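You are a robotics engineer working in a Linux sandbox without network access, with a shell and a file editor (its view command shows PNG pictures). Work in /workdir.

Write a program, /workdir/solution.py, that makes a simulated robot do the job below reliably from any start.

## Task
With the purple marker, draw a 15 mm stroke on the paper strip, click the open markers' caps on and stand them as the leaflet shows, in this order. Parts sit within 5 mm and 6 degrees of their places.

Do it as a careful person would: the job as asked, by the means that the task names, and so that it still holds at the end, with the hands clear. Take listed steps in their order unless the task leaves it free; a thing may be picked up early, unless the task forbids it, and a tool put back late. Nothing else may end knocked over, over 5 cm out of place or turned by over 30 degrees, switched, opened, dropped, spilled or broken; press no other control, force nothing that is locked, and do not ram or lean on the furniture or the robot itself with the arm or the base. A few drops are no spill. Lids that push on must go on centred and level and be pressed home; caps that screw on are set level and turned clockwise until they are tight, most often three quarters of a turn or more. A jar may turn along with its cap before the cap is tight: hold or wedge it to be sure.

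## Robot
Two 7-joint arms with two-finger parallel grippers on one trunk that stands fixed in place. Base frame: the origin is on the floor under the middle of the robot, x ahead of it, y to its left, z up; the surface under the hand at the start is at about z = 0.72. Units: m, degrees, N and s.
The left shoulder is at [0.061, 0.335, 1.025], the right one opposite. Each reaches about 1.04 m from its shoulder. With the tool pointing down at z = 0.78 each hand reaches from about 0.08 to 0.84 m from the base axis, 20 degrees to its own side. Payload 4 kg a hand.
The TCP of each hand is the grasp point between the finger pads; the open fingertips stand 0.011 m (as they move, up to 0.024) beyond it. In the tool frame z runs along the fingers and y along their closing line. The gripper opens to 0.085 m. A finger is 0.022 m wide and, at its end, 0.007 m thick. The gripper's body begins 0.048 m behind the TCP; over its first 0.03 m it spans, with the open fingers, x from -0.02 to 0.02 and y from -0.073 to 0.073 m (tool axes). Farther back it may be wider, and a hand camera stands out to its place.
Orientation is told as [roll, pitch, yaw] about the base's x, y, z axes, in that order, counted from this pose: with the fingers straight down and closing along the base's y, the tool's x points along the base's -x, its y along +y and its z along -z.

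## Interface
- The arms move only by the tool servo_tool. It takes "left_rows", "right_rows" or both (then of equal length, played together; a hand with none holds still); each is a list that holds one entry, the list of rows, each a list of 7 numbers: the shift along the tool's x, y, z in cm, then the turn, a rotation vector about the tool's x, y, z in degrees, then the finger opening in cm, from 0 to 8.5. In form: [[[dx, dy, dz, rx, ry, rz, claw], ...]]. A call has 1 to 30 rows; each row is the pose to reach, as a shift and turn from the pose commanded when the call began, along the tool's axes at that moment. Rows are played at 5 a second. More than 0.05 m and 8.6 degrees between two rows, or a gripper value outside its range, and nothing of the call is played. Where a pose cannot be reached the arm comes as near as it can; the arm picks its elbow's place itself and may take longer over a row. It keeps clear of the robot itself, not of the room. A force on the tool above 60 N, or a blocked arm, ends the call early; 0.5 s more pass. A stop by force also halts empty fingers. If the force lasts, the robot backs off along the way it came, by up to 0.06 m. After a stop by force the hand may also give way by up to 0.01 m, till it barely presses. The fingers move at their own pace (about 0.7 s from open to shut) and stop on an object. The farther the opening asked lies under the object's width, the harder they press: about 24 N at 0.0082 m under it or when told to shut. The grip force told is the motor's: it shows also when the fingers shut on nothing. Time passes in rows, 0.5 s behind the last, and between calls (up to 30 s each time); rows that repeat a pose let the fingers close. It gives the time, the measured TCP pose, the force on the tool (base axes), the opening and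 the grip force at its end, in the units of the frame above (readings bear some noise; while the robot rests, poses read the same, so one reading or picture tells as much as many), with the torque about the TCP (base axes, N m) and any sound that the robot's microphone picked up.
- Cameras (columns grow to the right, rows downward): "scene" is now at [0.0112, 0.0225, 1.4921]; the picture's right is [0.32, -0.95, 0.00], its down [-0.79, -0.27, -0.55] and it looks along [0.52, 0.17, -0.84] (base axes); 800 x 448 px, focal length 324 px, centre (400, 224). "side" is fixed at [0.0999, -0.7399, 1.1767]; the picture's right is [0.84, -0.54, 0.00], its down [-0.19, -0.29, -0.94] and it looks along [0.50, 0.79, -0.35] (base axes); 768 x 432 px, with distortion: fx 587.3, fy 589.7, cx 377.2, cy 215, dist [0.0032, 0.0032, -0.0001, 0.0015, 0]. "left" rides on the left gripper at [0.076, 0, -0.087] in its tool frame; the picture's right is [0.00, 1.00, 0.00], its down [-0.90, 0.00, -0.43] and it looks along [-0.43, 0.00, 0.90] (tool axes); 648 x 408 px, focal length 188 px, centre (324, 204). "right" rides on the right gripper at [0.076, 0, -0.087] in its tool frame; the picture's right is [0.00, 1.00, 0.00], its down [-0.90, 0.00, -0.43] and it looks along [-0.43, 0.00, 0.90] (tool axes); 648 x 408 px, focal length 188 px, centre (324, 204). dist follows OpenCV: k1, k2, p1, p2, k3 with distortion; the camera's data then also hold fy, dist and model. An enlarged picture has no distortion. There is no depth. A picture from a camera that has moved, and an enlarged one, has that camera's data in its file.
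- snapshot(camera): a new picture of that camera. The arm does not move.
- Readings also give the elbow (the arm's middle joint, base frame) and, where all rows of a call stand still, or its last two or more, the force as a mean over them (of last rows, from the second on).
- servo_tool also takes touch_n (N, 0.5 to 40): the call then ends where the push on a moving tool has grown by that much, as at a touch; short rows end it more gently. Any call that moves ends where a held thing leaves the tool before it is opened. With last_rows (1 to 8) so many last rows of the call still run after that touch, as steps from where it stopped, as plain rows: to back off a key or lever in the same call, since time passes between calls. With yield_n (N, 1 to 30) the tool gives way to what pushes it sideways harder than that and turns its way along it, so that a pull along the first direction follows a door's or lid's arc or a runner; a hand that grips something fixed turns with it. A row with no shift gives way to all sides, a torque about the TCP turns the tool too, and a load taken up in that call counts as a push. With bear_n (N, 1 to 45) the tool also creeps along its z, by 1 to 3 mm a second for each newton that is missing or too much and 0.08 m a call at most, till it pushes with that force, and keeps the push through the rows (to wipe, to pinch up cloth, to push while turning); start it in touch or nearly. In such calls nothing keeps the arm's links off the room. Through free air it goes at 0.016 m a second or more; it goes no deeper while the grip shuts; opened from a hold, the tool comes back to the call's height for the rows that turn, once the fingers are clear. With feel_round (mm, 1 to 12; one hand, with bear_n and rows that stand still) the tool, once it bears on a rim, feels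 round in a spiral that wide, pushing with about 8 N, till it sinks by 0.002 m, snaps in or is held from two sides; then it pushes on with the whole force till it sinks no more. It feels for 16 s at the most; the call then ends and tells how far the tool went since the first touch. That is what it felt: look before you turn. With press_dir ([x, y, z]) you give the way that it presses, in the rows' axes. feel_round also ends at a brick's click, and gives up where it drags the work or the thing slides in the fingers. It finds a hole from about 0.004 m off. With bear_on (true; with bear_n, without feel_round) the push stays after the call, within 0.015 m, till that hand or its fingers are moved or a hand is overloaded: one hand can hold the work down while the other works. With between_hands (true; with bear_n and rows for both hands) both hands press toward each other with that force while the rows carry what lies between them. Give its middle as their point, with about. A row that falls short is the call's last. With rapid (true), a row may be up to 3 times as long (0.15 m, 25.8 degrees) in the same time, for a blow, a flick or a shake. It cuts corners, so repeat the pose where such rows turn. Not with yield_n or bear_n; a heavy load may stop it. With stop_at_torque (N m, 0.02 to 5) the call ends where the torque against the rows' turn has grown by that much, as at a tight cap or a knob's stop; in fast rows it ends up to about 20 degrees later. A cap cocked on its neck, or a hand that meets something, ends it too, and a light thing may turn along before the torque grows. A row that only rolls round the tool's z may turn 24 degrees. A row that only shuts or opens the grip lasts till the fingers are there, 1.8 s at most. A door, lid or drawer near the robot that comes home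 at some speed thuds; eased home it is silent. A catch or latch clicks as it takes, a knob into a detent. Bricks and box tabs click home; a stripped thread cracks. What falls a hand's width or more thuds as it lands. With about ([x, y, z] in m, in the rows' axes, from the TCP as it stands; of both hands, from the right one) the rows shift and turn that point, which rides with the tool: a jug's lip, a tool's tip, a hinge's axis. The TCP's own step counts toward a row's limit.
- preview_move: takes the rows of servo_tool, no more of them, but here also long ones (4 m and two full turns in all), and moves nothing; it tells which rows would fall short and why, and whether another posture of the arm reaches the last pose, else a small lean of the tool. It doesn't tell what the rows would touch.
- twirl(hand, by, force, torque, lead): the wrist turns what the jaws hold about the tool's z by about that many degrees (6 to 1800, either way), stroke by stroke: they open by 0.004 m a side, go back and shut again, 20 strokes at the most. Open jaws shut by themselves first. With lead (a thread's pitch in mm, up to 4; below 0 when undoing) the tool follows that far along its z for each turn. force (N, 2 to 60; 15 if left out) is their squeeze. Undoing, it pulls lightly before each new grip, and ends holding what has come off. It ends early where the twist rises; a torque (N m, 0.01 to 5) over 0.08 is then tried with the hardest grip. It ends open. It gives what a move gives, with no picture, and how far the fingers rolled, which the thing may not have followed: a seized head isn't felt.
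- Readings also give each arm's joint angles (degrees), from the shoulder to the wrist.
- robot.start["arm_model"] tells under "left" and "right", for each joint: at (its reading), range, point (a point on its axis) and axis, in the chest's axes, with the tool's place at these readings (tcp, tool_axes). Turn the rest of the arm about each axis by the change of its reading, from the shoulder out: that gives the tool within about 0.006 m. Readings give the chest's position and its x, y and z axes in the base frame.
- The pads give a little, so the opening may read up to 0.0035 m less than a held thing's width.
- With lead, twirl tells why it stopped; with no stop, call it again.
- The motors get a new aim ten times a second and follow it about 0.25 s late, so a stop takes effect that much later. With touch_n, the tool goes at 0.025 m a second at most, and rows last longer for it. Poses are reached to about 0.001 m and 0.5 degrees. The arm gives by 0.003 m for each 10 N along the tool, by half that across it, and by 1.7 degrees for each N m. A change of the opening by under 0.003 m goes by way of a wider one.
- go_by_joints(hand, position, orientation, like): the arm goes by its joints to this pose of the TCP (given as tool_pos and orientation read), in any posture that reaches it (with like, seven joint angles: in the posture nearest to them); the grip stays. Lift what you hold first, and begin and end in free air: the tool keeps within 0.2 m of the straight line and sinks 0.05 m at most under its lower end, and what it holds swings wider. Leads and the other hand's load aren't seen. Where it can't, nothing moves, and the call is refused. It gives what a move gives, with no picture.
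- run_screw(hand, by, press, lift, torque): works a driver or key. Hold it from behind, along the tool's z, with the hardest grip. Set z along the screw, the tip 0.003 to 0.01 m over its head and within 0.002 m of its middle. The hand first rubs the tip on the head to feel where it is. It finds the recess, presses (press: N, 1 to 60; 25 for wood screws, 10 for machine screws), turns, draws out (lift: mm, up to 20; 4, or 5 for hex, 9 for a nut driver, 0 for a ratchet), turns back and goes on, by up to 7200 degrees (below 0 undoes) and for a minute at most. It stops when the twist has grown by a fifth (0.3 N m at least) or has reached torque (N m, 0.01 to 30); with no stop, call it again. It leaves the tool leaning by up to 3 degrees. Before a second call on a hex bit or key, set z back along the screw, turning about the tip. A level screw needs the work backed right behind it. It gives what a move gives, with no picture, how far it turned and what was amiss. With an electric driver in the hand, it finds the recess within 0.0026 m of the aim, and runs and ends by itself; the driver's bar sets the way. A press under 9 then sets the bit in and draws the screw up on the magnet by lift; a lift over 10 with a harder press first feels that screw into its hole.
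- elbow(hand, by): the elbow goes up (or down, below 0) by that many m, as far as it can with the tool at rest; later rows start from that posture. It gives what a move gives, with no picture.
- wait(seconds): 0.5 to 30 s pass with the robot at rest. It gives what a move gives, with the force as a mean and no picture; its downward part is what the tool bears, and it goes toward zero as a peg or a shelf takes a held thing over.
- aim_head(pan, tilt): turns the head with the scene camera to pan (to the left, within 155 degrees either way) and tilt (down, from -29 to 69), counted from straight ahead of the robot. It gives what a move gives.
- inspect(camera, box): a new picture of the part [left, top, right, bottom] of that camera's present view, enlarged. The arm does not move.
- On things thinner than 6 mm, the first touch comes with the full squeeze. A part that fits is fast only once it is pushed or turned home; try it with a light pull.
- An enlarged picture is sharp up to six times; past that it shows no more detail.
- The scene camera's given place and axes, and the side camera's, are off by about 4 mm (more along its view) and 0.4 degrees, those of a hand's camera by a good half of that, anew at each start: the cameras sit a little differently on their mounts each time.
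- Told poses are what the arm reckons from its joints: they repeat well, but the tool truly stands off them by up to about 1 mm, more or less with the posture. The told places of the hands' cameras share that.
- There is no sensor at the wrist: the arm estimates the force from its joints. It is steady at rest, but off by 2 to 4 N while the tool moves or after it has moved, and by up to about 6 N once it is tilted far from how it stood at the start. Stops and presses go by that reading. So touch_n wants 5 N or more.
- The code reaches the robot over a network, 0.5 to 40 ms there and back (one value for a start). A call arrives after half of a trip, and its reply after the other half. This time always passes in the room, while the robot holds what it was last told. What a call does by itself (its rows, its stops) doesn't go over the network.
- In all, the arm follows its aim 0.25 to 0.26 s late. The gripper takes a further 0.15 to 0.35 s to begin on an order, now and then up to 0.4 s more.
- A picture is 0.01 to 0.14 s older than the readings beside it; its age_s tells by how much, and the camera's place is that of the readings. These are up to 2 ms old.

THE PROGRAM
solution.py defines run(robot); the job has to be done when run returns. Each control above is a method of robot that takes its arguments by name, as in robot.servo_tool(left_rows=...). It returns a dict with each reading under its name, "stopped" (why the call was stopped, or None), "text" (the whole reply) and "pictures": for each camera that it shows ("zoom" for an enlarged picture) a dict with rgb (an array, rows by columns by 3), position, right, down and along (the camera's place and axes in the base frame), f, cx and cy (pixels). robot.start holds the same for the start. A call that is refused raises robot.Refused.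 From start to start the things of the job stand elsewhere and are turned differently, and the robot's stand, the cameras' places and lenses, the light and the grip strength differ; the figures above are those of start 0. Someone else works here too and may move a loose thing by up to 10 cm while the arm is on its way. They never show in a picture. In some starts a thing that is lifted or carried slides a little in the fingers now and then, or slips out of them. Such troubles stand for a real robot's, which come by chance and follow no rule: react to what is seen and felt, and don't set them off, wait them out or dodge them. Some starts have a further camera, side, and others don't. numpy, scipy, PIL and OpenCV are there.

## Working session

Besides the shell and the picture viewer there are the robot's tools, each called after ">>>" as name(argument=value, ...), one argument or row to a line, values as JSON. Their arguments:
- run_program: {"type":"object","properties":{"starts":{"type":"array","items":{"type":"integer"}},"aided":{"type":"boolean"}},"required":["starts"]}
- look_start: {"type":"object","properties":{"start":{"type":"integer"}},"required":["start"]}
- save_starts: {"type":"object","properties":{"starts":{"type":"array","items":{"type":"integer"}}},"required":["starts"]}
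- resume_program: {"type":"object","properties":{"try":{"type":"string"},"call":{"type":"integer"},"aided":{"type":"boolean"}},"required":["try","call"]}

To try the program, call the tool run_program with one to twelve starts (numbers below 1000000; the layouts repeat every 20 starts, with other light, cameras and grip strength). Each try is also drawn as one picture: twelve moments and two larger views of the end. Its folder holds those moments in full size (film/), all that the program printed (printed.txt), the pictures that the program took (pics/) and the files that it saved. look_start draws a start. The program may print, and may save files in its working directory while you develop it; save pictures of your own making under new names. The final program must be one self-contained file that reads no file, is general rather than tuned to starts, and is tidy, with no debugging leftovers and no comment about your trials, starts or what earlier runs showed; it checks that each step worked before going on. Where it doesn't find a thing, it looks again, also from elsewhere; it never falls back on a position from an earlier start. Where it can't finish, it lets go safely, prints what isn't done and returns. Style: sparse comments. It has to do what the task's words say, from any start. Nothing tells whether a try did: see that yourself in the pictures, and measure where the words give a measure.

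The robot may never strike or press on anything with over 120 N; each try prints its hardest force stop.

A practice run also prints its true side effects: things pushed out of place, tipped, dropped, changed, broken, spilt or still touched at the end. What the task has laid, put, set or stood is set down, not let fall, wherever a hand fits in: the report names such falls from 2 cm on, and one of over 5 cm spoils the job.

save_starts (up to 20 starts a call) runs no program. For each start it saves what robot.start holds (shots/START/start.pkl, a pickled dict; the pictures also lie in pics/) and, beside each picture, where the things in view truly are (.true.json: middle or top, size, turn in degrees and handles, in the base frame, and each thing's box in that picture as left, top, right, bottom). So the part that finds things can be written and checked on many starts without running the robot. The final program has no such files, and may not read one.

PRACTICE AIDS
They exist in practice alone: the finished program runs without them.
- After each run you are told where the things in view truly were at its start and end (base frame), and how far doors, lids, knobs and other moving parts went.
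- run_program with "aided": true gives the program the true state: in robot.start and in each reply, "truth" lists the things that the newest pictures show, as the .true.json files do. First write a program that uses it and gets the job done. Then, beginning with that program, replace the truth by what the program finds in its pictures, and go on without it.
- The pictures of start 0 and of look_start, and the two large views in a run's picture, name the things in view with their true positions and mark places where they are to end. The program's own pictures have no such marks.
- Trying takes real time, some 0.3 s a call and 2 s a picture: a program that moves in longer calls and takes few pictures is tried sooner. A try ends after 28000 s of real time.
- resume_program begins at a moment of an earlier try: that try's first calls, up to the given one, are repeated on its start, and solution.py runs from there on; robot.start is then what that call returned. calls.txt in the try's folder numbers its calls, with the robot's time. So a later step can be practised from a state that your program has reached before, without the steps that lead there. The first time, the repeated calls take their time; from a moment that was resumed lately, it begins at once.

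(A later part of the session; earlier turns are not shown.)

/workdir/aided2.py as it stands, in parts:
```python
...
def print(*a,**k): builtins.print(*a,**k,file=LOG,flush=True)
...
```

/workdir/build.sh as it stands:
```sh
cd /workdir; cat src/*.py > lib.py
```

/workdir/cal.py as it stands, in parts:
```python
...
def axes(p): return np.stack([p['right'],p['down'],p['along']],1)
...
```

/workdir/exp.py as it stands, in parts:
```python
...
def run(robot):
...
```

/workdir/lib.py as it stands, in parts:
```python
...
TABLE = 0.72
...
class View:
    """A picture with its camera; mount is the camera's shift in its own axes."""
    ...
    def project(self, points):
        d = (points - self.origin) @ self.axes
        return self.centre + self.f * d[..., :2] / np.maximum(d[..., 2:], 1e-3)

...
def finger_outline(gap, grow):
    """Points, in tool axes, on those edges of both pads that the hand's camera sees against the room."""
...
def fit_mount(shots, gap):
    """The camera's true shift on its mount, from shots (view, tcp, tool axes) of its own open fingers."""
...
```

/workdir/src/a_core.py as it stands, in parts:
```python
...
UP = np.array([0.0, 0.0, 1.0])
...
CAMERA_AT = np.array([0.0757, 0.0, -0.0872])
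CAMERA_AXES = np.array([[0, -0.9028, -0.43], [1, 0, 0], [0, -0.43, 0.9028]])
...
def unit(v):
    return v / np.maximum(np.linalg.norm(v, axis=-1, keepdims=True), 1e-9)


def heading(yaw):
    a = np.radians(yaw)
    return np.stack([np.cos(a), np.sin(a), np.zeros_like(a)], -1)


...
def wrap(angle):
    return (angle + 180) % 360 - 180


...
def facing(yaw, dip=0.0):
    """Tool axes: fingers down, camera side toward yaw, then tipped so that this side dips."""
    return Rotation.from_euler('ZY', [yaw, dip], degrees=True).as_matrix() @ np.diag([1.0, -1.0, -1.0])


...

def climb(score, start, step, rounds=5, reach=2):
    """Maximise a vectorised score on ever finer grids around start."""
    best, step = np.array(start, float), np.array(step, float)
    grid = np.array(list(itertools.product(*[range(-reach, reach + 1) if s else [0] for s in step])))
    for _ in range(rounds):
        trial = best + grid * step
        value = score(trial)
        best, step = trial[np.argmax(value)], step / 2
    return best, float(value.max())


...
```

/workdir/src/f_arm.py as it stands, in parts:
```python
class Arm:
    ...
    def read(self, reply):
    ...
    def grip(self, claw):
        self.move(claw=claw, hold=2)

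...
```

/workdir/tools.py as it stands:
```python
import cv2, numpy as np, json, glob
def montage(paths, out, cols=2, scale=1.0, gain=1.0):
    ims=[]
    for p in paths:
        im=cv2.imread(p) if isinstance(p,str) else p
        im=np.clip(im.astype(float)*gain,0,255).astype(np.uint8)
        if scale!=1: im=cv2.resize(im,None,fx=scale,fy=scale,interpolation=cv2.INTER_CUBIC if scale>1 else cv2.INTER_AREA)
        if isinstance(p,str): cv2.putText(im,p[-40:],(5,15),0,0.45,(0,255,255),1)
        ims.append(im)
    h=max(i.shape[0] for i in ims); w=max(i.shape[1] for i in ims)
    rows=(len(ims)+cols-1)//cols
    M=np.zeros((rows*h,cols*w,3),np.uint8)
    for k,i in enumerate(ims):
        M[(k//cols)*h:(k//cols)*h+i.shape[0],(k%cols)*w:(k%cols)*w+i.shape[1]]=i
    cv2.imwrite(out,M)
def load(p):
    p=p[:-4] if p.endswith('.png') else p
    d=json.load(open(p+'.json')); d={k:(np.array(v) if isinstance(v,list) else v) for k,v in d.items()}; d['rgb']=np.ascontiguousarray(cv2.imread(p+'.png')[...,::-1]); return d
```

```bash
cd /workdir
cat > t_mount.py <<'E'
from lib import *
import pickle,glob,time
np.set_printoptions(suppress=True,linewidth=200,precision=2)
A=[]
for f in sorted(glob.glob('runs/008*/data2.pkl')):
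    D=pickle.load(open(f,'rb'))
    for n in ('left','right'):
        vs=[View(D[n+k]) for k in ('_f0','_f1')]
        sh=[(v,v.tcp,v.tool) for v in vs]
        r=[fit_mount(s,0.085) for s in (sh[:1],sh[1:])]
        print(f[9:16],n[0],*[(x*1000,round(s,2)) for x,s in r])
E
sh build.sh; python3 t_mount.py | sed 's/array//g'
python3 - <<'E'
import pickle,numpy as np
D=pickle.load(open('/workdir/runs/014_start113/data.pkl','rb'))
for k in ['L_survey','R_survey','purple_plate','purple_tray','purple_meetL','purple_meetR','purple_stand','purple_hole','purple_done','pink_plate','pink_tray']:
    im=D[k]['rgb'].reshape(-1,3); print(k,np.percentile(im,[10,50,90],axis=0).astype(int).tolist(),round(D[k]['f']),end='; ')
E
```

```text
start10 l (([0.34, 0.41, 0.75]), 0.67) (([ 0.5 , -0.03,  2.12]), 0.5)
start10 r (([-1.66,  0.44,  2.19]), 0.69) (([-1.59,  0.47,  2.12]), 0.75)
start11 l (([ 1.59, -0.94, -1.25]), 0.59) (([ 1.53, -0.59, -1.88]), 0.71)
start11 r (([1.91, 0.41, 1.5 ]), 0.64) (([2.06, 0.44, 0.88]), 0.69)
start13 l (([ 0.5 , -0.66, -0.44]), 0.44) (([-0.06,  0.06,  2.88]), 0.48)
start13 r (([ 2.12, -2.78, -4.75]), 0.46) (([ 3.22, -1.84, -1.31]), 0.55)
start14 l (([ 2.  , -0.38, -1.5 ]), 0.67) (([ 1.91, -1.22, -1.13]), 0.34)
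start14 r (([ 0.16, -1.38, -2.31]), 0.73) (([-1.  ,  3.38, -4.12]), 0.27)
start16 l (([-0.25, -1.47,  2.88]), 0.62) (([-0.88, -1.53,  0.44]), 0.54)
start16 r (([ 0.66, -0.16, -2.25]), 0.57) (([ 1.06, -2.06, -0.56]), 0.57)
start19 l (([ 1.72, -6.31,  3.44]), 0.29) (([ 0.06, -2.62,  1.5 ]), 0.62)
start19 r (([-1.75, -2.97, -6.81]), 0.47) (([-0.81, -2.28, -4.  ]), 0.46)
start3/ l (([ 2.75, -2.5 ,  2.19]), 0.42) (([ 1.69, -1.59,  5.06]), 0.72)
start3/ r (([-0.72,  0.94,  2.19]), 0.46) (([0.5 , 0.59, 4.81]), 0.5)
start4/ l (([0.88, 0.94, 0.62]), 0.58) (([ 0.09, -0.03, -1.06]), 0.44)
start4/ r (([-0.22, -1.  , -2.31]), 0.66) (([-0.12,  0.22, -2.81]), 0.44)
start6/ l (([-1.  ,  2.41,  0.12]), 0.64) (([-1.03,  1.97,  0.31]), 0.51)
start6/ r (([-1.41,  0.75,  0.31]), 0.6) (([-1.41,  2.  ,  0.25]), 0.58)
start8/ l (([-1.72,  2.03,  2.5 ]), 0.67) (([-1.59,  2.44,  2.75]), 0.65)
start8/ r (([-2.41,  0.22, -0.94]), 0.75) (([-2.44,  0.31, -1.88]), 0.64)
L_survey [[12, 13, 12], [58, 58, 51], [141, 150, 150]] 188; R_survey [[11, 11, 10], [66, 63, 52], [125, 124, 122]] 188; purple_plate [[11, 11, 10], [42, 42, 43], [128, 135, 136]] 833; purple_tray [[8, 9, 9], [41, 41, 41], [125, 127, 127]] 438; purple_meetL [[13, 12, 15], [44, 45, 49], [160, 170, 170]] 935; purple_meetR [[32, 32, 31], [78, 78, 73], [144, 148, 147]] 235; purple_stand [[17, 19, 19], [102, 95, 73], [149, 159, 160]] 536; purple_hole [[17, 17, 18], [88, 75, 56], [141, 151, 150]] 935; purple_done [[23, 25, 24], [108, 92, 63], [149, 158, 159]] 936; pink_plate [[17, 19, 19], [59, 64, 69], [161, 171, 171]] 833; pink_tray [[14, 15, 15], [91, 92, 91], [141, 144, 142]] 438; 
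```

```bash
cd /workdir; cat > t_ov.py <<'E'
from lib import *
from tools import montage
import pickle
ims=[]
for s,k,m in (('10','right_f0',(-1.62,.45,2.15)),('3','left_f1',(1.69,-1.59,5.06))):
    D=pickle.load(open(f'runs/008_start{s}/data2.pkl','rb'))
    v=View(D[k],np.array(m)/1000)
    im=(np.clip((v.log-np.log(8))/np.log(160/8),0,1)*255).astype(np.uint8)[...,::-1]
    S=3; im=cv2.resize(im,None,fx=S,fy=S,interpolation=cv2.INTER_CUBIC)
    for u in v.project(v.tcp+finger_outline(0.085,0)@v.tool.T): cv2.circle(im,tuple(int(x*S) for x in u),2,(0,0,255),-1)
    for y in (0.0425,0.0495):
      for x in (-0.011,0.011):
        for z in (0.011,-0.0265):
            for u in v.project(v.tcp+np.array([[x,-y,z]])@v.tool.T): cv2.circle(im,tuple(int(x*S) for x in u),3,(0,255,0),-1)
    ims.append(im[230:1100,0:560])
montage(ims,'tmp/m.png',2)
E
python3 t_ov.py
```

```text
(no output)
```

View /workdir/tmp/m.png

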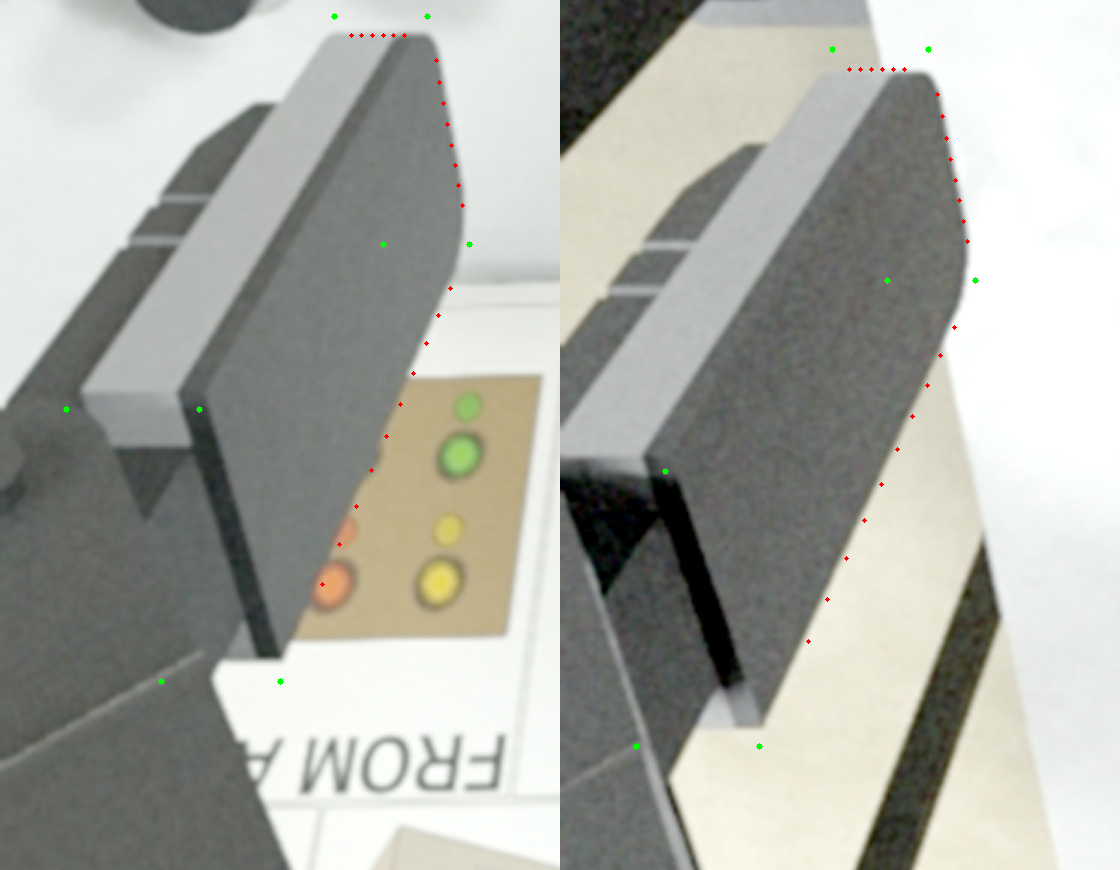

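```bash
cd /workdir; python3 - <<'E'
s=open('src/a_core.py').read()
s=s[:s.index("def climb(")]
s+='''def lines(starts, ends, pieces):
    """Straight lines cut into runs of four points: (..., line, 3) to (..., run, 4, 3)."""
    t = ((np.arange(pieces)[:, None] + np.linspace(0, 1, 4)) / pieces)[..., None]
    starts, ends = np.asarray(starts)[..., None, None, :], np.asarray(ends)[..., None, None, :]
    runs = starts + t * (ends - starts)
    return runs.reshape(runs.shape[:-4] + (-1, 4, 3))


def arcs(centre, u, v, first=0, last=360, pieces=8):
    """Runs along centre + u cos + v sin."""
    a = np.radians(first + (last - first) * (np.arange(pieces)[:, None] + np.linspace(0, 1, 4)) / pieces)[..., None]
    centre, u, v = (np.asarray(x)[..., None, None, :] for x in (centre, u, v))
    return centre + u * np.cos(a) + v * np.sin(a)


def fit(score, start, step, reach, width, rounds=5, tries=3):
    """Maximise score(poses, edge width) on a grid around start, then on ever finer ones."""
    def grid(reaches):
        return np.array(list(itertools.product(*[range(-r, r + 1) for r in reaches])))

    cells, near = grid(reach), grid(np.minimum(reach, 1 if np.count_nonzero(reach) > 3 else 2))
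    values = np.concatenate([score(start + cells[k:k + 4000] * step, width) for k in range(0, len(cells), 4000)])
    found = []
    for _ in range(tries):
        cell = cells[np.argmax(values)]
        values[np.abs(cells - cell).max(1) <= 1] = -9
        best = start + cell * step
        for scale in np.geomspace(0.6, 0.08, rounds):
            trials = best + near * step * scale
            value = score(trials, width * max(scale, 0.3))
            best = trials[np.argmax(value)]
        found.append((best, float(value.max())))
    return max(found, key=lambda pair: pair[1])


class View:
    """A hand camera's picture; mount is the camera's shift in its own axes."""

    def __init__(self, picture, mount=(0, 0, 0), white=(1, 1, 1)):
        self.axes = np.stack([picture['right'], picture['down'], picture['along']], 1)
        self.tool = Rotation.from_matrix(self.axes @ CAMERA_AXES.T).as_matrix()
        self.tcp = picture['position'] - self.tool @ CAMERA_AT
        self.origin = picture['position'] + self.axes @ np.asarray(mount, float)
        self.f, self.centre = picture['f'], np.array([picture['cx'], picture['cy']])
        self.size = np.array(picture['rgb'].shape[1::-1])
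        self.rgb = (picture['rgb'].astype(np.float32) + 4) / np.float32(white)
        self.blurs = {}

    def log(self, blur):
        blur = round(min(max(blur, 0.6), 4), 1)
        if blur not in self.blurs:
            self.blurs[blur] = np.log(cv2.GaussianBlur(self.rgb, (0, 0), blur))
        return self.blurs[blur]

    def project(self, points):
        d = ((points - self.origin) @ self.axes).astype(np.float32)
        return np.float32(self.centre) + np.float32(self.f) * d[..., :2] / np.maximum(d[..., 2:], 1e-3)

    def holds(self, uv):
        return np.all((uv > 2) & (uv < self.size - 2), axis=-1)

    def pick(self, uv, blur):
        flat = np.clip(uv.reshape(-1, 2) - 0.5, -9, 2000).astype(np.float32)
        out = cv2.remap(self.log(blur), np.resize(flat, (-(-len(flat) // 1024), 1024, 2)), None,
                        cv2.INTER_LINEAR, borderMode=cv2.BORDER_REPLICATE)
        return out.reshape(-1, 3)[:len(flat)].reshape(uv.shape[:-1] + (3,))

    def colours(self, points, blur=1.0):
        """Log colours relative to white."""
        return self.pick(self.project(points), blur)

    def pixels(self, length, points):
        depth = (np.reshape(points, (-1, 3))[::7] - self.origin) @ self.axes[:, 2]
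        return length * self.f / max(float(depth.mean()), 0.03)

    def edges(self, runs, width):
        """How clearly each run lies on an edge of the picture, from 0 to 1."""
        pixels = max(self.pixels(width, runs), 1.0)
        uv = self.project(runs)
        middle = (uv[..., 1:, :] + uv[..., :-1, :]) / 2
        across = unit(np.diff(uv, axis=-2))[..., ::-1] * np.float32([pixels, -pixels])
        step = (self.pick(middle + across, 0.6 * pixels) - self.pick(middle - across, 0.6 * pixels)).mean(-2)
        step = np.linalg.norm(step, axis=-1)
        return step / (step + 0.35) * self.holds(middle[..., 1, :])


'''
open('src/a_core.py','w').write(s)
E
cat > src/b_mount.py <<'E'
G = dict(front=11.0, back=-11.0, tip=11.0, corner=9.8, rear=-25.5, inner=0.0, light=1.2, outer=7.3)


def pad_outline(gap):
    """Runs, in tool axes, along the edges of both open pads."""
    g = G
    front, back, tip, rear, inner, light, outer = (g[k] for k in ('front', 'back', 'tip', 'rear', 'inner', 'light', 'outer'))
    long = np.array([[(front, light, rear + 1), (front, light, 6)], [(front, outer, rear + 1), (front, outer, 6)],
                     [(back, inner, rear + 1), (back, inner, 6)], [(-7, inner, tip), (7, inner, tip)]])
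    short = np.array([[(front - 1, 1.5, g['corner']), (front - 1, 6, g['corner'])], [(front, 2, rear), (front, 6.5, rear)]])
    runs = np.vstack([lines(long[:, 0], long[:, 1], 4), lines(short[:, 0], short[:, 1], 3)]) / 1000 + [0, gap / 2, 0]
    return np.vstack([runs, runs * [1, -1, 1]])


def fit_mount(views, gap):
    """The camera's true shift on its mount, from views of its own open fingers."""
    def score(shifts, width):
        return np.mean([view.edges(view.tcp + pad_outline(gap) @ view.tool.T - (shifts @ view.axes.T)[:, None, None], width).mean(-1)
                        for view in views], 0)

    return fit(score, np.zeros(3), [0.001, 0.001, 0.0015], [6, 6, 6], 0.0007)


E
cat > t_mount.py <<'E'
from lib import *
import lib,pickle,glob,time
np.set_printoptions(suppress=True,linewidth=200,precision=2)
V=[]
for f in sorted(glob.glob('runs/008*/data2.pkl')):
    D=pickle.load(open(f,'rb'))
    for n in ('left','right'): V.append([View(D[n+k]) for k in ('_f0','_f1')])
def sc(vs,m,w=0.00025): return np.mean([v.edges(v.tcp+pad_outline(0.085)@v.tool.T-v.axes@m,w).mean() for v in vs])
M=[fit_mount(vs,0.085)[0] for vs in V]
for it in range(4):
    for k in ('tip','corner','rear','light','outer','inner'):
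        g0=G[k]; r=[]
        for d in np.arange(-.8,.81,.1):
            G[k]=g0+d; r.append((np.mean([sc(vs,m) for vs,m in zip(V,M)]),G[k]))
        G[k]=round(max(r)[1],2)
    M=[fit(lambda s,w:np.mean([v.edges(v.tcp+pad_outline(0.085)@v.tool.T-(s@v.axes.T)[:,None,None],w).mean(-1) for v in vs],0),m,[.0005,.0005,.001],[2,2,2],0.0006)[0] for vs,m in zip(V,M)]
    print({k:float(v) for k,v in G.items()},np.mean(M,0)*1000,np.std(M,0)*1000,max(r)[0])
t=time.time(); d=[]
for vs in V:
    r=[fit_mount([v],0.085) for v in vs]; d.append((r[0][0]-r[1][0])*1000)
    print(r[0][0]*1000,round(r[0][1],2),r[1][0]*1000,round(r[1][1],2))
print(np.std(d,0),(time.time()-t)/40)
E
sh build.sh; python3 t_mount.py
```

```text
{'front': 11.0, 'back': -11.0, 'tip': 11.7, 'corner': 9.7, 'rear': -25.6, 'inner': -0.0, 'light': 1.3, 'outer': 6.5} [0.18 0.03 1.05] [1.42 1.38 2.29] 0.7105726
{'front': 11.0, 'back': -11.0, 'tip': 11.7, 'corner': 9.7, 'rear': -25.6, 'inner': -0.0, 'light': 1.3, 'outer': 6.5} [0.18 0.03 1.05] [1.42 1.38 2.29] 0.716881
{'front': 11.0, 'back': -11.0, 'tip': 11.7, 'corner': 9.7, 'rear': -25.6, 'inner': -0.0, 'light': 1.3, 'outer': 6.5} [0.18 0.03 1.05] [1.42 1.38 2.29] 0.7169272
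{'front': 11.0, 'back': -11.0, 'tip': 11.7, 'corner': 9.7, 'rear': -25.6, 'inner': -0.0, 'light': 1.3, 'outer': 6.5} [0.18 0.03 1.05] [1.42 1.38 2.29] 0.7168849
[0.37 0.43 1.61] 0.71 [0.29 0.43 1.38] 0.64
[-1.6   0.66  2.69] 0.66 [-1.6   0.44  3.05] 0.71
[ 1.6  -0.48 -0.77] 0.73 [ 1.68 -0.47 -0.79] 0.75
[2.   0.7  1.88] 0.66 [2.   0.68 1.85] 0.72
[-0.28  0.52  2.89] 0.68 [-0.23  0.47  2.85] 0.72
[ 3.22 -1.64  0.07] 0.66 [ 3.14 -1.59 -0.34] 0.69
[ 1.92 -0.31 -0.78] 0.74 [ 2.  -0.2 -0.9] 0.65
[ 0.17 -1.24 -1.86] 0.74 [ 0.22 -1.14 -1.82] 0.7
[-0.23 -0.43  3.05] 0.78 [-0.31 -0.45  3.  ] 0.72
[ 1.13 -1.3   0.12] 0.74 [ 1.13 -1.32  0.24] 0.7
[ 0.08 -2.1   1.72] 0.65 [ 0.   -2.17  1.72] 0.72
[-0.78 -1.76 -3.64] 0.7 [-0.78 -1.8  -3.68] 0.66
[ 1.76 -1.34  5.56] 0.7 [ 1.77 -1.44  5.58] 0.71
[0.46 1.47 5.23] 0.75 [0.46 1.55 5.23] 0.76
[0.86 1.15 1.73] 0.69 [0.86 1.14 1.46] 0.69
[-0.2  -0.86 -1.73] 0.72 [-0.17 -0.83 -1.7 ] 0.7
[-1.    2.84  0.47] 0.72 [-0.92  2.91  0.33] 0.69
[-1.4   0.95  0.82] 0.7 [-1.4   0.95  0.82] 0.73
[-1.77  2.72  2.67] 0.73 [-1.75  2.74  2.77] 0.73
[-2.45  0.36 -0.66] 0.77 [-2.43  0.4  -0.66] 0.73
[0.05 0.07 0.15] 0.16288763284683228
```

```bash
cd /workdir; cat > src/b_mount.py <<'E'
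def fit_mount(view, gap):
    """The camera's true shift on its mount, from a view of the edges of its own open pads."""
    long = np.array([[(11, 1.3, -25), (11, 1.3, 5)], [(11, 6.5, -25), (11, 6.5, 5)],
                     [(-11, 0, -25), (-11, 0, 5)], [(-7, 0, 11), (7, 0, 11)]])
    short = np.array([[(10, 1.5, 9), (10, 6, 9)], [(11, 2, -26.4), (11, 6, -26.4)]])
    pad = np.vstack([lines(long[:, 0], long[:, 1], 4), lines(short[:, 0], short[:, 1], 3)]) / 1000 + [0, gap / 2, 0]
    runs = view.tcp + np.vstack([pad, pad * [1, -1, 1]]) @ view.tool.T

    def score(shifts, width):
        return view.edges(runs - (shifts @ view.axes.T)[:, None, None], width).mean(-1)

    return fit(score, np.zeros(3), [0.001, 0.001, 0.0015], [7, 7, 7], 0.0007)


E
cat > dd.py <<'E'
from lib import *
from tools import montage
import pickle,glob,time,os
np.set_printoptions(suppress=True,linewidth=200,precision=1)
RUNS=sorted(glob.glob('runs/01[34]_*'))
COL=['purple','yellow','orange','pink','lime','teal','brown','grey']
class Data:
    def __init__(s,run):
        s.run=run; s.name=run.split('start')[-1]; s.D=pickle.load(open(run+'/data.pkl','rb'))
        f=run+'/mount.pkl'
        if not os.path.exists(f): pickle.dump({k:fit_mount(View(s.D[k+'_survey']),0.085)[0] for k in 'LR'},open(f,'wb'))
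        s.mount=pickle.load(open(f,'rb')); s.white={}
        for k in 'LR':
            v=View(s.D[k+'_survey']); g=np.stack(np.meshgrid(np.arange(.5,.8,.01),np.arange(-.15,.15,.01)+v.tcp[1],[TABLE]),-1).reshape(-1,3)
            c=v.colours(g); b=c.sum(1); s.white[k]=np.exp(np.median(c[(b>np.percentile(b,50))&(b<np.percentile(b,90))],0))
    def __call__(s,key):
        k='R' if key.endswith(('R','_tray')) or key.startswith('R_') else 'L'
        v=View(s.D[key],s.mount[k],s.white[k]); v.truth=s.D[key]['truth']; v.gap=s.D[key]['gap']; return v
def show(v,runs=None,S=1,text=''):
    im=np.clip(v.rgb/np.percentile(v.rgb,97),0,1)**0.7*235; im=cv2.resize(im.astype(np.uint8)[...,::-1],None,fx=S,fy=S,interpolation=cv2.INTER_CUBIC).copy()
    for R in ([] if runs is None else runs if isinstance(runs,list) else [runs]):
        for r in v.project(R): cv2.polylines(im,[((r*S-0.5)*16).astype(np.int32)],False,(0,0,255),1,cv2.LINE_AA,4)
    cv2.putText(im,text,(5,15),0,0.5,(0,255,255),1); return im
E
sh build.sh; cat > t2.py <<'E'
from dd import *
ims=[]
for r,c in ((RUNS[0],'lime'),(RUNS[1],'orange')):
    d=Data(r); print(d.mount,d.white); v=d(c+'_meetR'); t=v.truth[c+' marker']
    s,y=np.meshgrid(np.arange(-6,175,.125),np.arange(-26,14,.125))
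    foot=v.tcp+v.tool@[0.008-0.066,0,0.0155]
    P=foot+s[...,None]/1000*v.tool[:,0]+y[...,None]/1000*v.tool[:,1]
    im=np.clip(np.exp(v.colours(P,0.6))**.7*230,0,255).astype(np.uint8)[...,::-1].copy()
    for k in range(0,175,5): cv2.line(im,((k+6)*8,0),((k+6)*8,8 if k%10 else 16),(0,0,255),1); k%10 or cv2.putText(im,str(k),((k+6)*8+2,24),0,.4,(0,0,255))
    for k in (-8,-5,0,5,8): 
        for x in range(0,im.shape[1],80): cv2.line(im,(x,(k+26)*8),(x+6,(k+26)*8),(0,255,0),1)
    ims.append(im)
montage(ims,'tmp/m.png',1)
E
python3 t2.py
```

```text
{'L': array([-0., -0., -0.]), 'R': array([ 0., -0.,  0.])} {'L': array([164.5, 169.4, 170.3], dtype=float32), 'R': array([114.9, 118.1, 119.1], dtype=float32)}
{'L': array([0., 0., 0.]), 'R': array([-0., -0.,  0.])} {'L': array([124.9, 127.3, 120.4], dtype=float32), 'R': array([119. , 123.1, 117.4], dtype=float32)}
```

View /workdir/tmp/m.png

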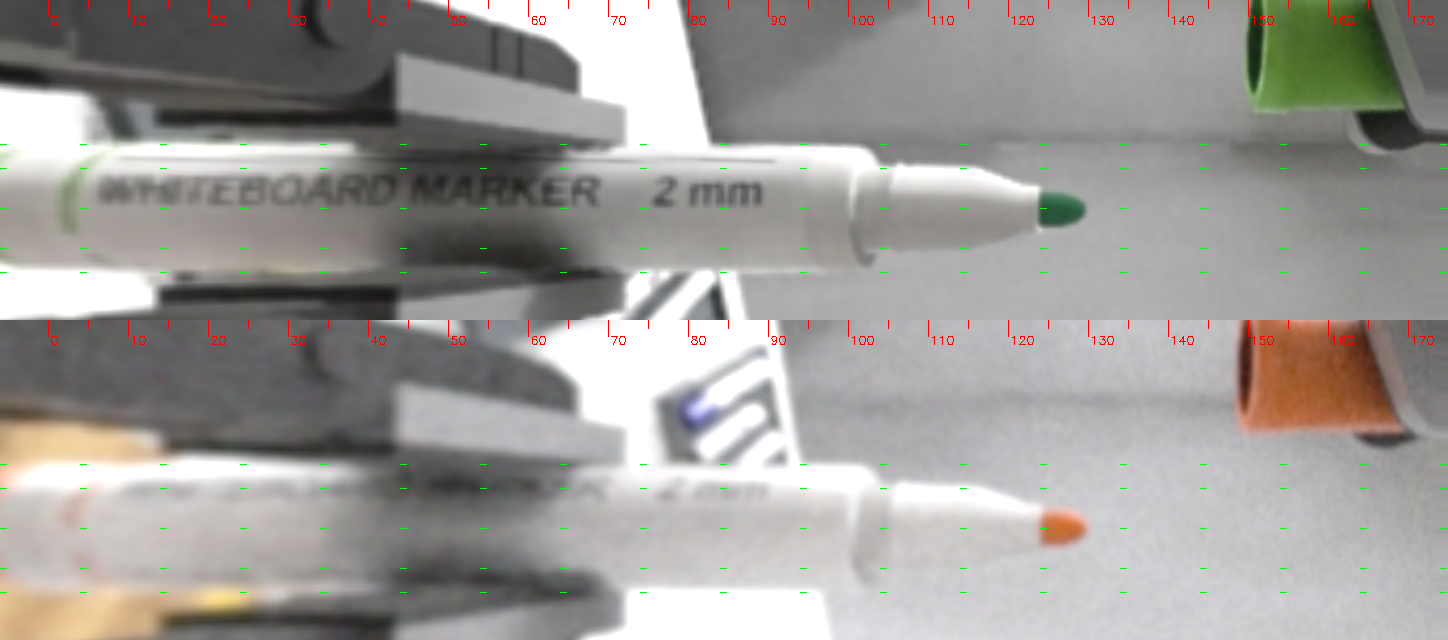

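```bash
cd /workdir; cat > src/c_shapes.py <<'E'
Pose = namedtuple('Pose', 'foot axis')


class Shape:
    """A round thing's outline, in mm from its foot along its axis.

    sides: (from, radius, to, radius, pieces); rims: (at, radius, the way its face looks or 0, pieces).
    """

    def __init__(self, sides, rims):
        runs, looks = [], []
        for s0, r0, s1, r1, pieces in sides:
            runs += list(lines([(s0, r0, 0), (s0, -r0, 0)], [(s1, r1, 0), (s1, -r1, 0)], pieces))
            looks += [0] * 2 * pieces
        for s, r, face, pieces in rims:
            runs += list(arcs((s, 0, 0), (0, r, 0), (0, 0, r), 0, 180 + 180 * abs(face), pieces * (1 + abs(face))))
            looks += [0] * pieces + [face] * pieces * abs(face)
        self.runs, self.looks = np.array(runs) / 1000, np.array(looks)

    def outline(self, view, pose):
        """The runs as this view would see them, and which of them face it."""
        eye = view.origin - pose.foot
        side = unit(np.cross(eye, pose.axis))
        frame = np.stack([np.broadcast_to(pose.axis, side.shape), side, np.cross(pose.axis, side)], -2)
        runs = (self.runs.reshape(-1, 3) @ frame).reshape(frame.shape[:-2] + self.runs.shape) + pose.foot[..., None, None, :]
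        return runs, self.looks * (np.sum(eye * pose.axis, -1)[..., None] - self.runs[:, 0, 0]) >= 0

    def match(self, view, pose, width):
        runs, shown = self.outline(view, pose)
        return (view.edges(runs, width) * shown).sum(-1) / shown.sum(-1)


E
sh build.sh; cat > t3.py <<'E'
from dd import *
P=dict(r=8.,s0=0.,r0=7.6,plug=4.,sh=105.4,rs=7.8,rn=5.5,cone=117.4,nb=126.1,rc=2.7,rb=2.2,tip=132.)
def shape():
    p=P; return Shape([(3,p['r'],101,p['r'],6),(108,p['rn'],116,p['rn'],1),(p['cone'],p['rn'],p['nb'],p['rc'],1),(p['nb']+.3,p['rb'],p['tip']-2,p['rb']-.3,1),(p['tip']-1.6,1.6,p['tip'],0.2,1)],[(p['s0'],p['r0'],-1,2),(p['plug'],p['r'],0,2),(p['sh'],p['rs'],1,2),(p['nb'],2.4,0,1)])
S=[]
for r in RUNS:
    d=Data(r)
    for c in COL[:7:2]:
        if c+'_tray' not in d.D: continue
        v=d(c+'_tray'); t=v.truth[c+' marker']; S.append([v,np.array([*t['centre'][:2],wrap(t['yaw']+90)]),d.name])
def pose(q): a=heading(q[...,2]); return Pose(np.stack([q[...,0],q[...,1],0*q[...,0]+0.738],-1)-0.066*a,a)
sh=shape(); Q=[fit(lambda q,w:sh.match(v,pose(q),w),q0,[.001,.001,1],[5,3,2],.0008)[0] for v,q0,_ in S]
for it in range(3):
    for k in P:
        g0=P[k]; r=[]
        for dd in np.arange(-1.2,1.21,.1)*(0.5 if k[0]=='r' else 1):
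            P[k]=g0+dd; sh=shape(); r.append((np.mean([sh.match(v,pose(q),.0002) for (v,_,_),q in zip(S,Q)]),P[k]))
        P[k]=float(round(max(r)[1],2))
    sh=shape(); Q=[fit(lambda q,w:sh.match(v,pose(q),w),q,[.0005,.0005,.5],[2,2,2],.0006)[0] for (v,_,_),q in zip(S,Q)]
    E=np.array([(q-s[1])*[1000,1000,1] for q,s in zip(Q,S)]); print(P,E.mean(0),E.std(0),max(r)[0])
for n in sorted({s[2] for s in S}): print(n,E[[s[2]==n for s in S]].mean(0),end='; ')
montage([show(S[i][0],sh.outline(S[i][0],pose(Q[i]))[0],2)[:,450:850] for i in (0,9,22)],'tmp/m.png',3)
E
python3 t3.py
```

```text
{'r': 8.1, 's0': 0.1, 'r0': 7.65, 'plug': 4.5, 'sh': 104.6, 'rs': 8.35, 'rn': 5.5, 'cone': 117.3, 'nb': 126.1, 'rc': 2.7, 'rb': 2.25, 'tip': 132.0} [-0.4 -0.1 -0.1] [0.6 0.8 0.3] 0.7068854782246152
{'r': 8.1, 's0': 0.2, 'r0': 7.7, 'plug': 4.5, 'sh': 103.5, 'rs': 8.4, 'rn': 5.5, 'cone': 117.1, 'nb': 126.0, 'rc': 2.7, 'rb': 2.25, 'tip': 132.0} [-0.4 -0.1 -0.1] [0.6 0.8 0.3] 0.7273373452042394
{'r': 8.1, 's0': 0.3, 'r0': 7.75, 'plug': 4.5, 'sh': 102.3, 'rs': 8.5, 'rn': 5.5, 'cone': 117.2, 'nb': 126.0, 'rc': 2.7, 'rb': 2.25, 'tip': 132.0} [-0.4 -0.1 -0.1] [0.6 0.8 0.3] 0.7400194314809945
101 [-1.  -0.4 -0.6]; 103 [-1.3 -0.6 -0.3]; 108 [ 0.  -0.4 -0.1]; 109 [0.6 1.  0.3]; 110 [-0.  -0.7 -0.4]; 111 [-0.3 -0.7  0.4]; 112 [ 0.2 -0.9 -0.2]; 113 [-1.1  0.2 -0.5]; 115 [-0.5  1.4 -0. ]; 116 [-0.4  0.6  0.1]; 117 [-0.4  0.   0.3]; 118 [-0.7 -0.2  0.3]; 119 [ 0.1 -0.9 -0.2]; 
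```

View /workdir/tmp/m.png

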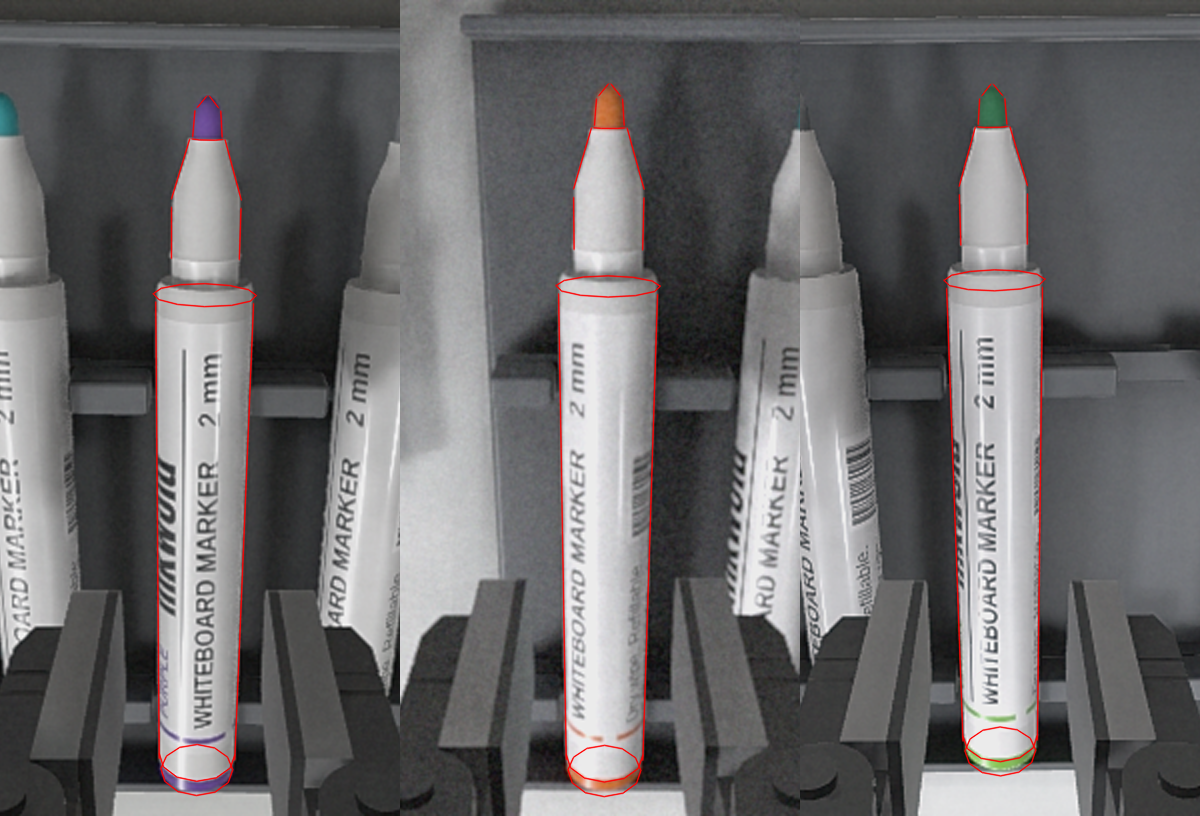

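```bash
cd /workdir; cat >> src/c_shapes.py <<'E'
MARKER = Shape([(3, 8, 101, 8, 6), (108, 5.5, 116, 5.5, 1), (117.3, 5.5, 126, 2.7, 1), (126.3, 2.25, 130, 2, 1), (130.4, 1.6, 132, 0.2, 1)],
               [(0.2, 7.7, -1, 2), (4.5, 8, 0, 2), (104.3, 7.8, 1, 2), (126, 2.4, 0, 1)])
E
sh build.sh; cat > t4.py <<'E'
from dd import *
P=dict(r0=8.5,r1=8.3,rt=8.2,top=33.5,ri=6.3,ti=34.)
def shape():
    p=P; return Shape([(1,p['r0'],32,p['r1'],2)],[(0,p['r0'],-1,4),(p['top'],p['rt'],1,4),(p['ti'],p['ri'],1,3)])
S=[]
for r in RUNS:
    d=Data(r)
    for c in COL[:6:2]+['teal']:
        if c+'_plate' not in d.D: continue
        v=d(c+'_plate'); t=v.truth[c+' marker cap']; S.append([v,np.array([*t['centre'][:2]]),d.name])
def pose(q): return Pose(np.stack([q[...,0],q[...,1],0*q[...,0]+0.728],-1),UP)
sh=shape(); Q=[fit(lambda q,w:sh.match(v,pose(q),w),q0,[.001,.001],[4,4],.0008)[0] for v,q0,_ in S]
for it in range(3):
    for k in P:
        g0=P[k]; r=[]
        for dd in np.arange(-1.2,1.21,.1)*(0.5 if k[0]=='r' else 1):
            P[k]=g0+dd; sh=shape(); r.append((np.mean([sh.match(v,pose(q),.0002) for (v,_,_),q in zip(S,Q)]),P[k]))
        P[k]=float(round(max(r)[1],2))
    sh=shape(); Q=[fit(lambda q,w:sh.match(v,pose(q),w),q,[.0005,.0005],[2,2],.0006)[0] for (v,_,_),q in zip(S,Q)]
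    E=np.array([(q-s[1])*1000 for q,s in zip(Q,S)]); print(P,E.mean(0),E.std(0),max(r)[0])
montage([show(S[i][0],sh.outline(S[i][0],pose(Q[i]))[0][::2],2)[250:650,480:820] for i in (0,9,22,35)],'tmp/m.png',4)
E
python3 t4.py
```

```text
{'r0': 8.3, 'r1': 7.9, 'rt': 8.2, 'top': 33.5, 'ri': 6.35, 'ti': 33.5} [ 0.6 -0.4] [0.8 0.7] 0.5019208959766202
{'r0': 8.3, 'r1': 7.85, 'rt': 8.2, 'top': 33.5, 'ri': 6.4, 'ti': 33.3} [ 0.6 -0.4] [0.8 0.7] 0.5135204958748985
{'r0': 8.3, 'r1': 7.8, 'rt': 8.2, 'top': 33.5, 'ri': 6.45, 'ti': 33.1} [ 0.6 -0.4] [0.8 0.7] 0.5180912401292708
```

View /workdir/tmp/m.png

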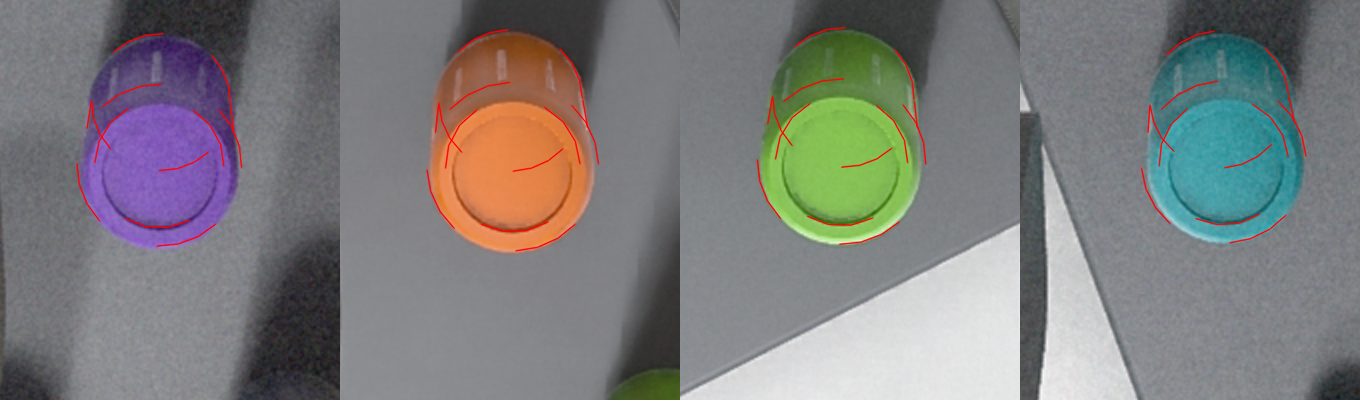

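```bash
cd /workdir; sed -i 's/^P=dict.*/P=dict(r0=8.4,r1=7.6,rt=7.3,top=33.7,ri=5.6,ti=34.)/; s/\[0\]\[::2\],2)/[0][sh.outline(S[i][0],pose(Q[i]))[1]][::2],2)/' t4.py; python3 t4.py
```

```text
{'r0': 8.5, 'r1': 7.65, 'rt': 7.3, 'top': 34.1, 'ri': 5.6, 'ti': 33.9} [-0.2 -0. ] [0.8 0.7] 0.5376077006746839
{'r0': 8.55, 'r1': 7.65, 'rt': 7.3, 'top': 34.2, 'ri': 5.6, 'ti': 33.9} [-0.2 -0.1] [0.8 0.7] 0.5420475914761735
{'r0': 8.6, 'r1': 7.65, 'rt': 7.35, 'top': 34.3, 'ri': 5.6, 'ti': 33.9} [-0.2 -0.1] [0.8 0.7] 0.543621628434508
```

View /workdir/tmp/m.png

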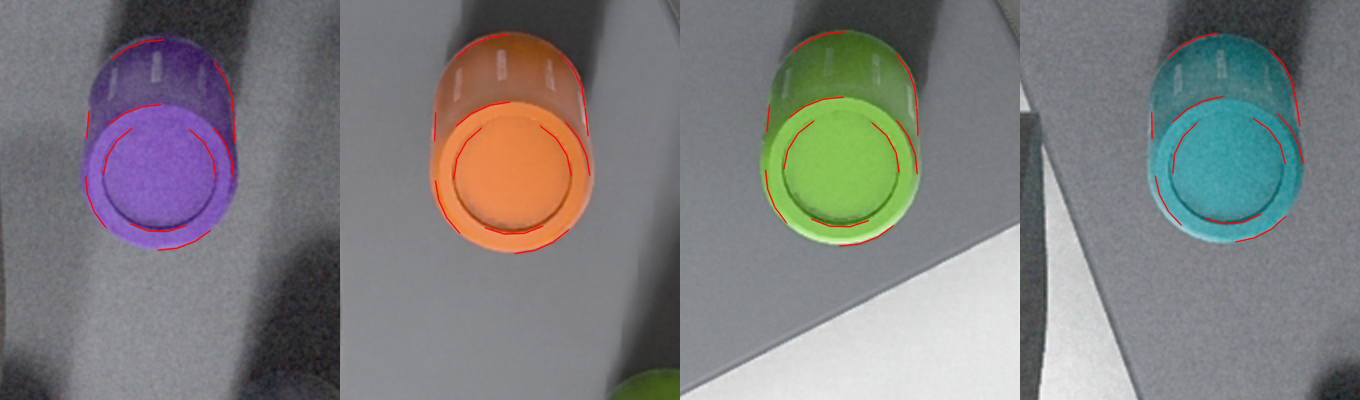

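```bash
cd /workdir; cat >> src/c_shapes.py <<'E'
MARKER_TOP = Shape([(80, 8, 103, 8, 1), (108, 5.5, 116, 5.5, 1), (126.3, 2.25, 131, 1.7, 1)],
                   [(104, 7.9, 1, 4), (116, 5.5, 1, 3), (126, 2.3, 0, 2)])
CAP = Shape([(1, 8.5, 32, 7.65, 2)], [(0, 8.5, -1, 4), (34, 7.3, 1, 4), (34, 5.6, 1, 3)])
CAP_MOUTH = Shape([(1, 8.5, 13, 8.2, 3)], [(0, 8.5, -1, 3)])
CAPPED = Shape([(2, 8, 100, 8, 4), (105, 8.5, 136, 7.65, 1)], [(0.2, 7.8, -1, 6), (104, 8.5, 0, 4), (138, 7.3, 1, 3), (138, 5.6, 1, 2)])
PADS = np.array([0, 0, 0.014])


def in_room(grip, tcp, axes):
    return Pose(tcp + grip.foot @ axes.T, grip.axis @ axes.T)


def slid(grip, change):
    """The grip after a slide along the axis, across it, toward a pad, and a pivot between the pads."""
    along, across, aside, pivot = np.moveaxis(change, -1, 0)[..., None]
    y, cos, sin = np.array([0.0, 1.0, 0.0]), np.cos(np.radians(pivot)), np.sin(np.radians(pivot))
    axis, lever = (v * cos + np.cross(y, v) * sin for v in (grip.axis, grip.foot - PADS))
    return Pose(PADS + lever + along * axis + across * np.cross(y, axis) + aside * y, axis)


def fit_grip(shape, view, holder, grip, step, reach, width=0.0007):
    """How a thing sits in the fingers of holder, as view shows it."""
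    def score(changes, band):
        return shape.match(view, in_room(slid(grip, changes), holder.tcp, holder.tool), band)

    change, value = fit(score, np.zeros(4), step, reach, width, rounds=7, tries=4)
    return slid(grip, change), value


E
sh build.sh
cat > t5.py <<'E'
from dd import *
GM=Pose(np.array([-.058,0,.015]),np.array([1.,0,0])); up=facing(-25,-20).T@UP; GC=Pose(PADS-0.024*up,up)
def diff(g,g0,s): 
    d=(g.foot+s*g.axis-g0.foot-s*g0.axis)*1000; n=np.cross([0,1,0],g0.axis); return np.array([d@g0.axis,d@n,d[1],np.degrees(np.arcsin(g.axis@n))])
A=[];ims=[];t0=time.time()
for r in RUNS:
    d=Data(r)
    for c in COL:
        if c+'_meetR' not in d.D: continue
        L,R=d(c+'_meetL'),d(c+'_meetR')
        m1,s1=fit_grip(MARKER,R,R,GM,[.0015,.002,.0005,2.5],[6,3,1,5])
        m2,s2=fit_grip(MARKER_TOP,L,R,m1,[.001,.001,.001,1.5],[0,4,3,3])
        c1,s3=fit_grip(CAP,L,L,GC,[.002,.001,.0005,3],[3,5,1,4])
        c2,s4=fit_grip(CAP_MOUTH,R,L,c1,[.001,.001,.001,2],[6,4,0,3])
        tm=((np.array(R.truth[c+' marker']['centre'])-R.tcp)@R.tool-[.008,0,.015])*1000
        a=np.r_[diff(m1,GM,.132),s1*100,diff(m2,GM,.132),s2*100,diff(c1,GC,0),s3*100,diff(c2,GC,0),s4*100,tm[0],-tm[2],R.truth[c+' marker']['tilt'],R.truth.get(c+' marker cap',{'tilt':-1})['tilt']]; A.append(a)
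        if (d.name,c) in (('101','grey'),('111','brown'),('112','brown'),('119','yellow'),('108','lime')) or min(s1,s2,s3,s4)<.28:
            print(d.name,c,a)
            if len(ims)<8:
                f=lambda sh,v,g,h:(lambda o:o[0][o[1]][::2])(sh.outline(v,in_room(g,h.tcp,h.tool)))
                ims.append(show(R,[f(MARKER,R,m1,R),f(CAP_MOUTH,R,c2,L)],1.5)[:,330:650]); ims.append(show(L,[f(MARKER_TOP,L,m2,R),f(CAP,L,c1,L)],1.5)[:,330:650])
A=np.array(A); print((time.time()-t0)/len(A)); print(A.mean(0),A.std(0),A.min(0),A.max(0),sep='\n'); pickle.dump(A,open('tmp/A.pkl','wb'))
montage(ims,'tmp/m.png',4)
E
python3 t5.py
```

```text
101 grey [-1.5 -2.2 -0.1 -0.3 56.3 -1.5 -2.3  1.  -0.6 42.3  2.1  3.9  0.1 -1.2 61.5  0.7  4.4  0.1 -1.1 60.  -1.1 -1.3  1.  -1. ]
108 lime [-0.9 -3.   0.2  4.3 57.3 -1.4  1.8 -0.5  3.3 54.9 -1.3 -2.   0.1  4.5 65.4 -0.6 -2.5  0.1  6.6 64.7 -0.2  0.   0.   4. ]
111 brown [-0.7 -1.  -0.6  1.1 62.2 -0.8 -2.3 -0.8 -0.7 52.3  2.9 -2.8  0.  -0.8 59.3  0.4 -2.4  0.   0.2 66.  -0.2 -1.2  0.  -1. ]
112 brown [ 0.8  0.2  0.   1.  56.5  0.8 -0.9 -1.3  0.8 44.1 -1.5 -1.7  0.1  0.  62.7 -1.  -3.6  0.1 -0.  62.6  1.2 -0.7  0.  -1. ]
119 yellow [-0.7  1.3 -0.4  4.1 52.8 -0.9 -0.4 -1.3 -0.1 46.  -1.3 -1.   0.3  5.3 66.4  0.1 -1.9  0.3  3.7 64.3 -0.6 -0.2  0.   5. ]
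0.39805955980338303
[-0.7 -1.2 -0.2  0.  54.1 -0.7 -0.2 -0.   0.2 48.6  0.8 -0.5  0.1  0.1 64.   0.1 -0.1  0.1 -0.4 59.2 -0.3 -0.3  0.1  0.6]
[0.8 2.5 0.3 2.8 3.6 0.8 1.8 1.1 2.4 4.2 1.7 1.5 0.1 2.  2.  0.9 1.3 0.1 2.5 5.5 0.8 0.7 0.3 1.1]
[-2.9 -7.9 -0.8 -7.9 45.3 -2.9 -5.6 -1.8 -9.7 37.8 -3.4 -6.  -0.4 -8.2 58.6 -4.8 -3.8 -0.4 -6.8 43.9 -2.2 -2.5  0.  -1. ]
[ 1.1  7.8  0.4  7.8 62.2  0.9  6.3  3.2 11.2 61.8  6.1  3.9  0.5  8.3 69.4  1.9  4.4  0.5  6.6 71.   2.1  1.4  1.   5. ]
```

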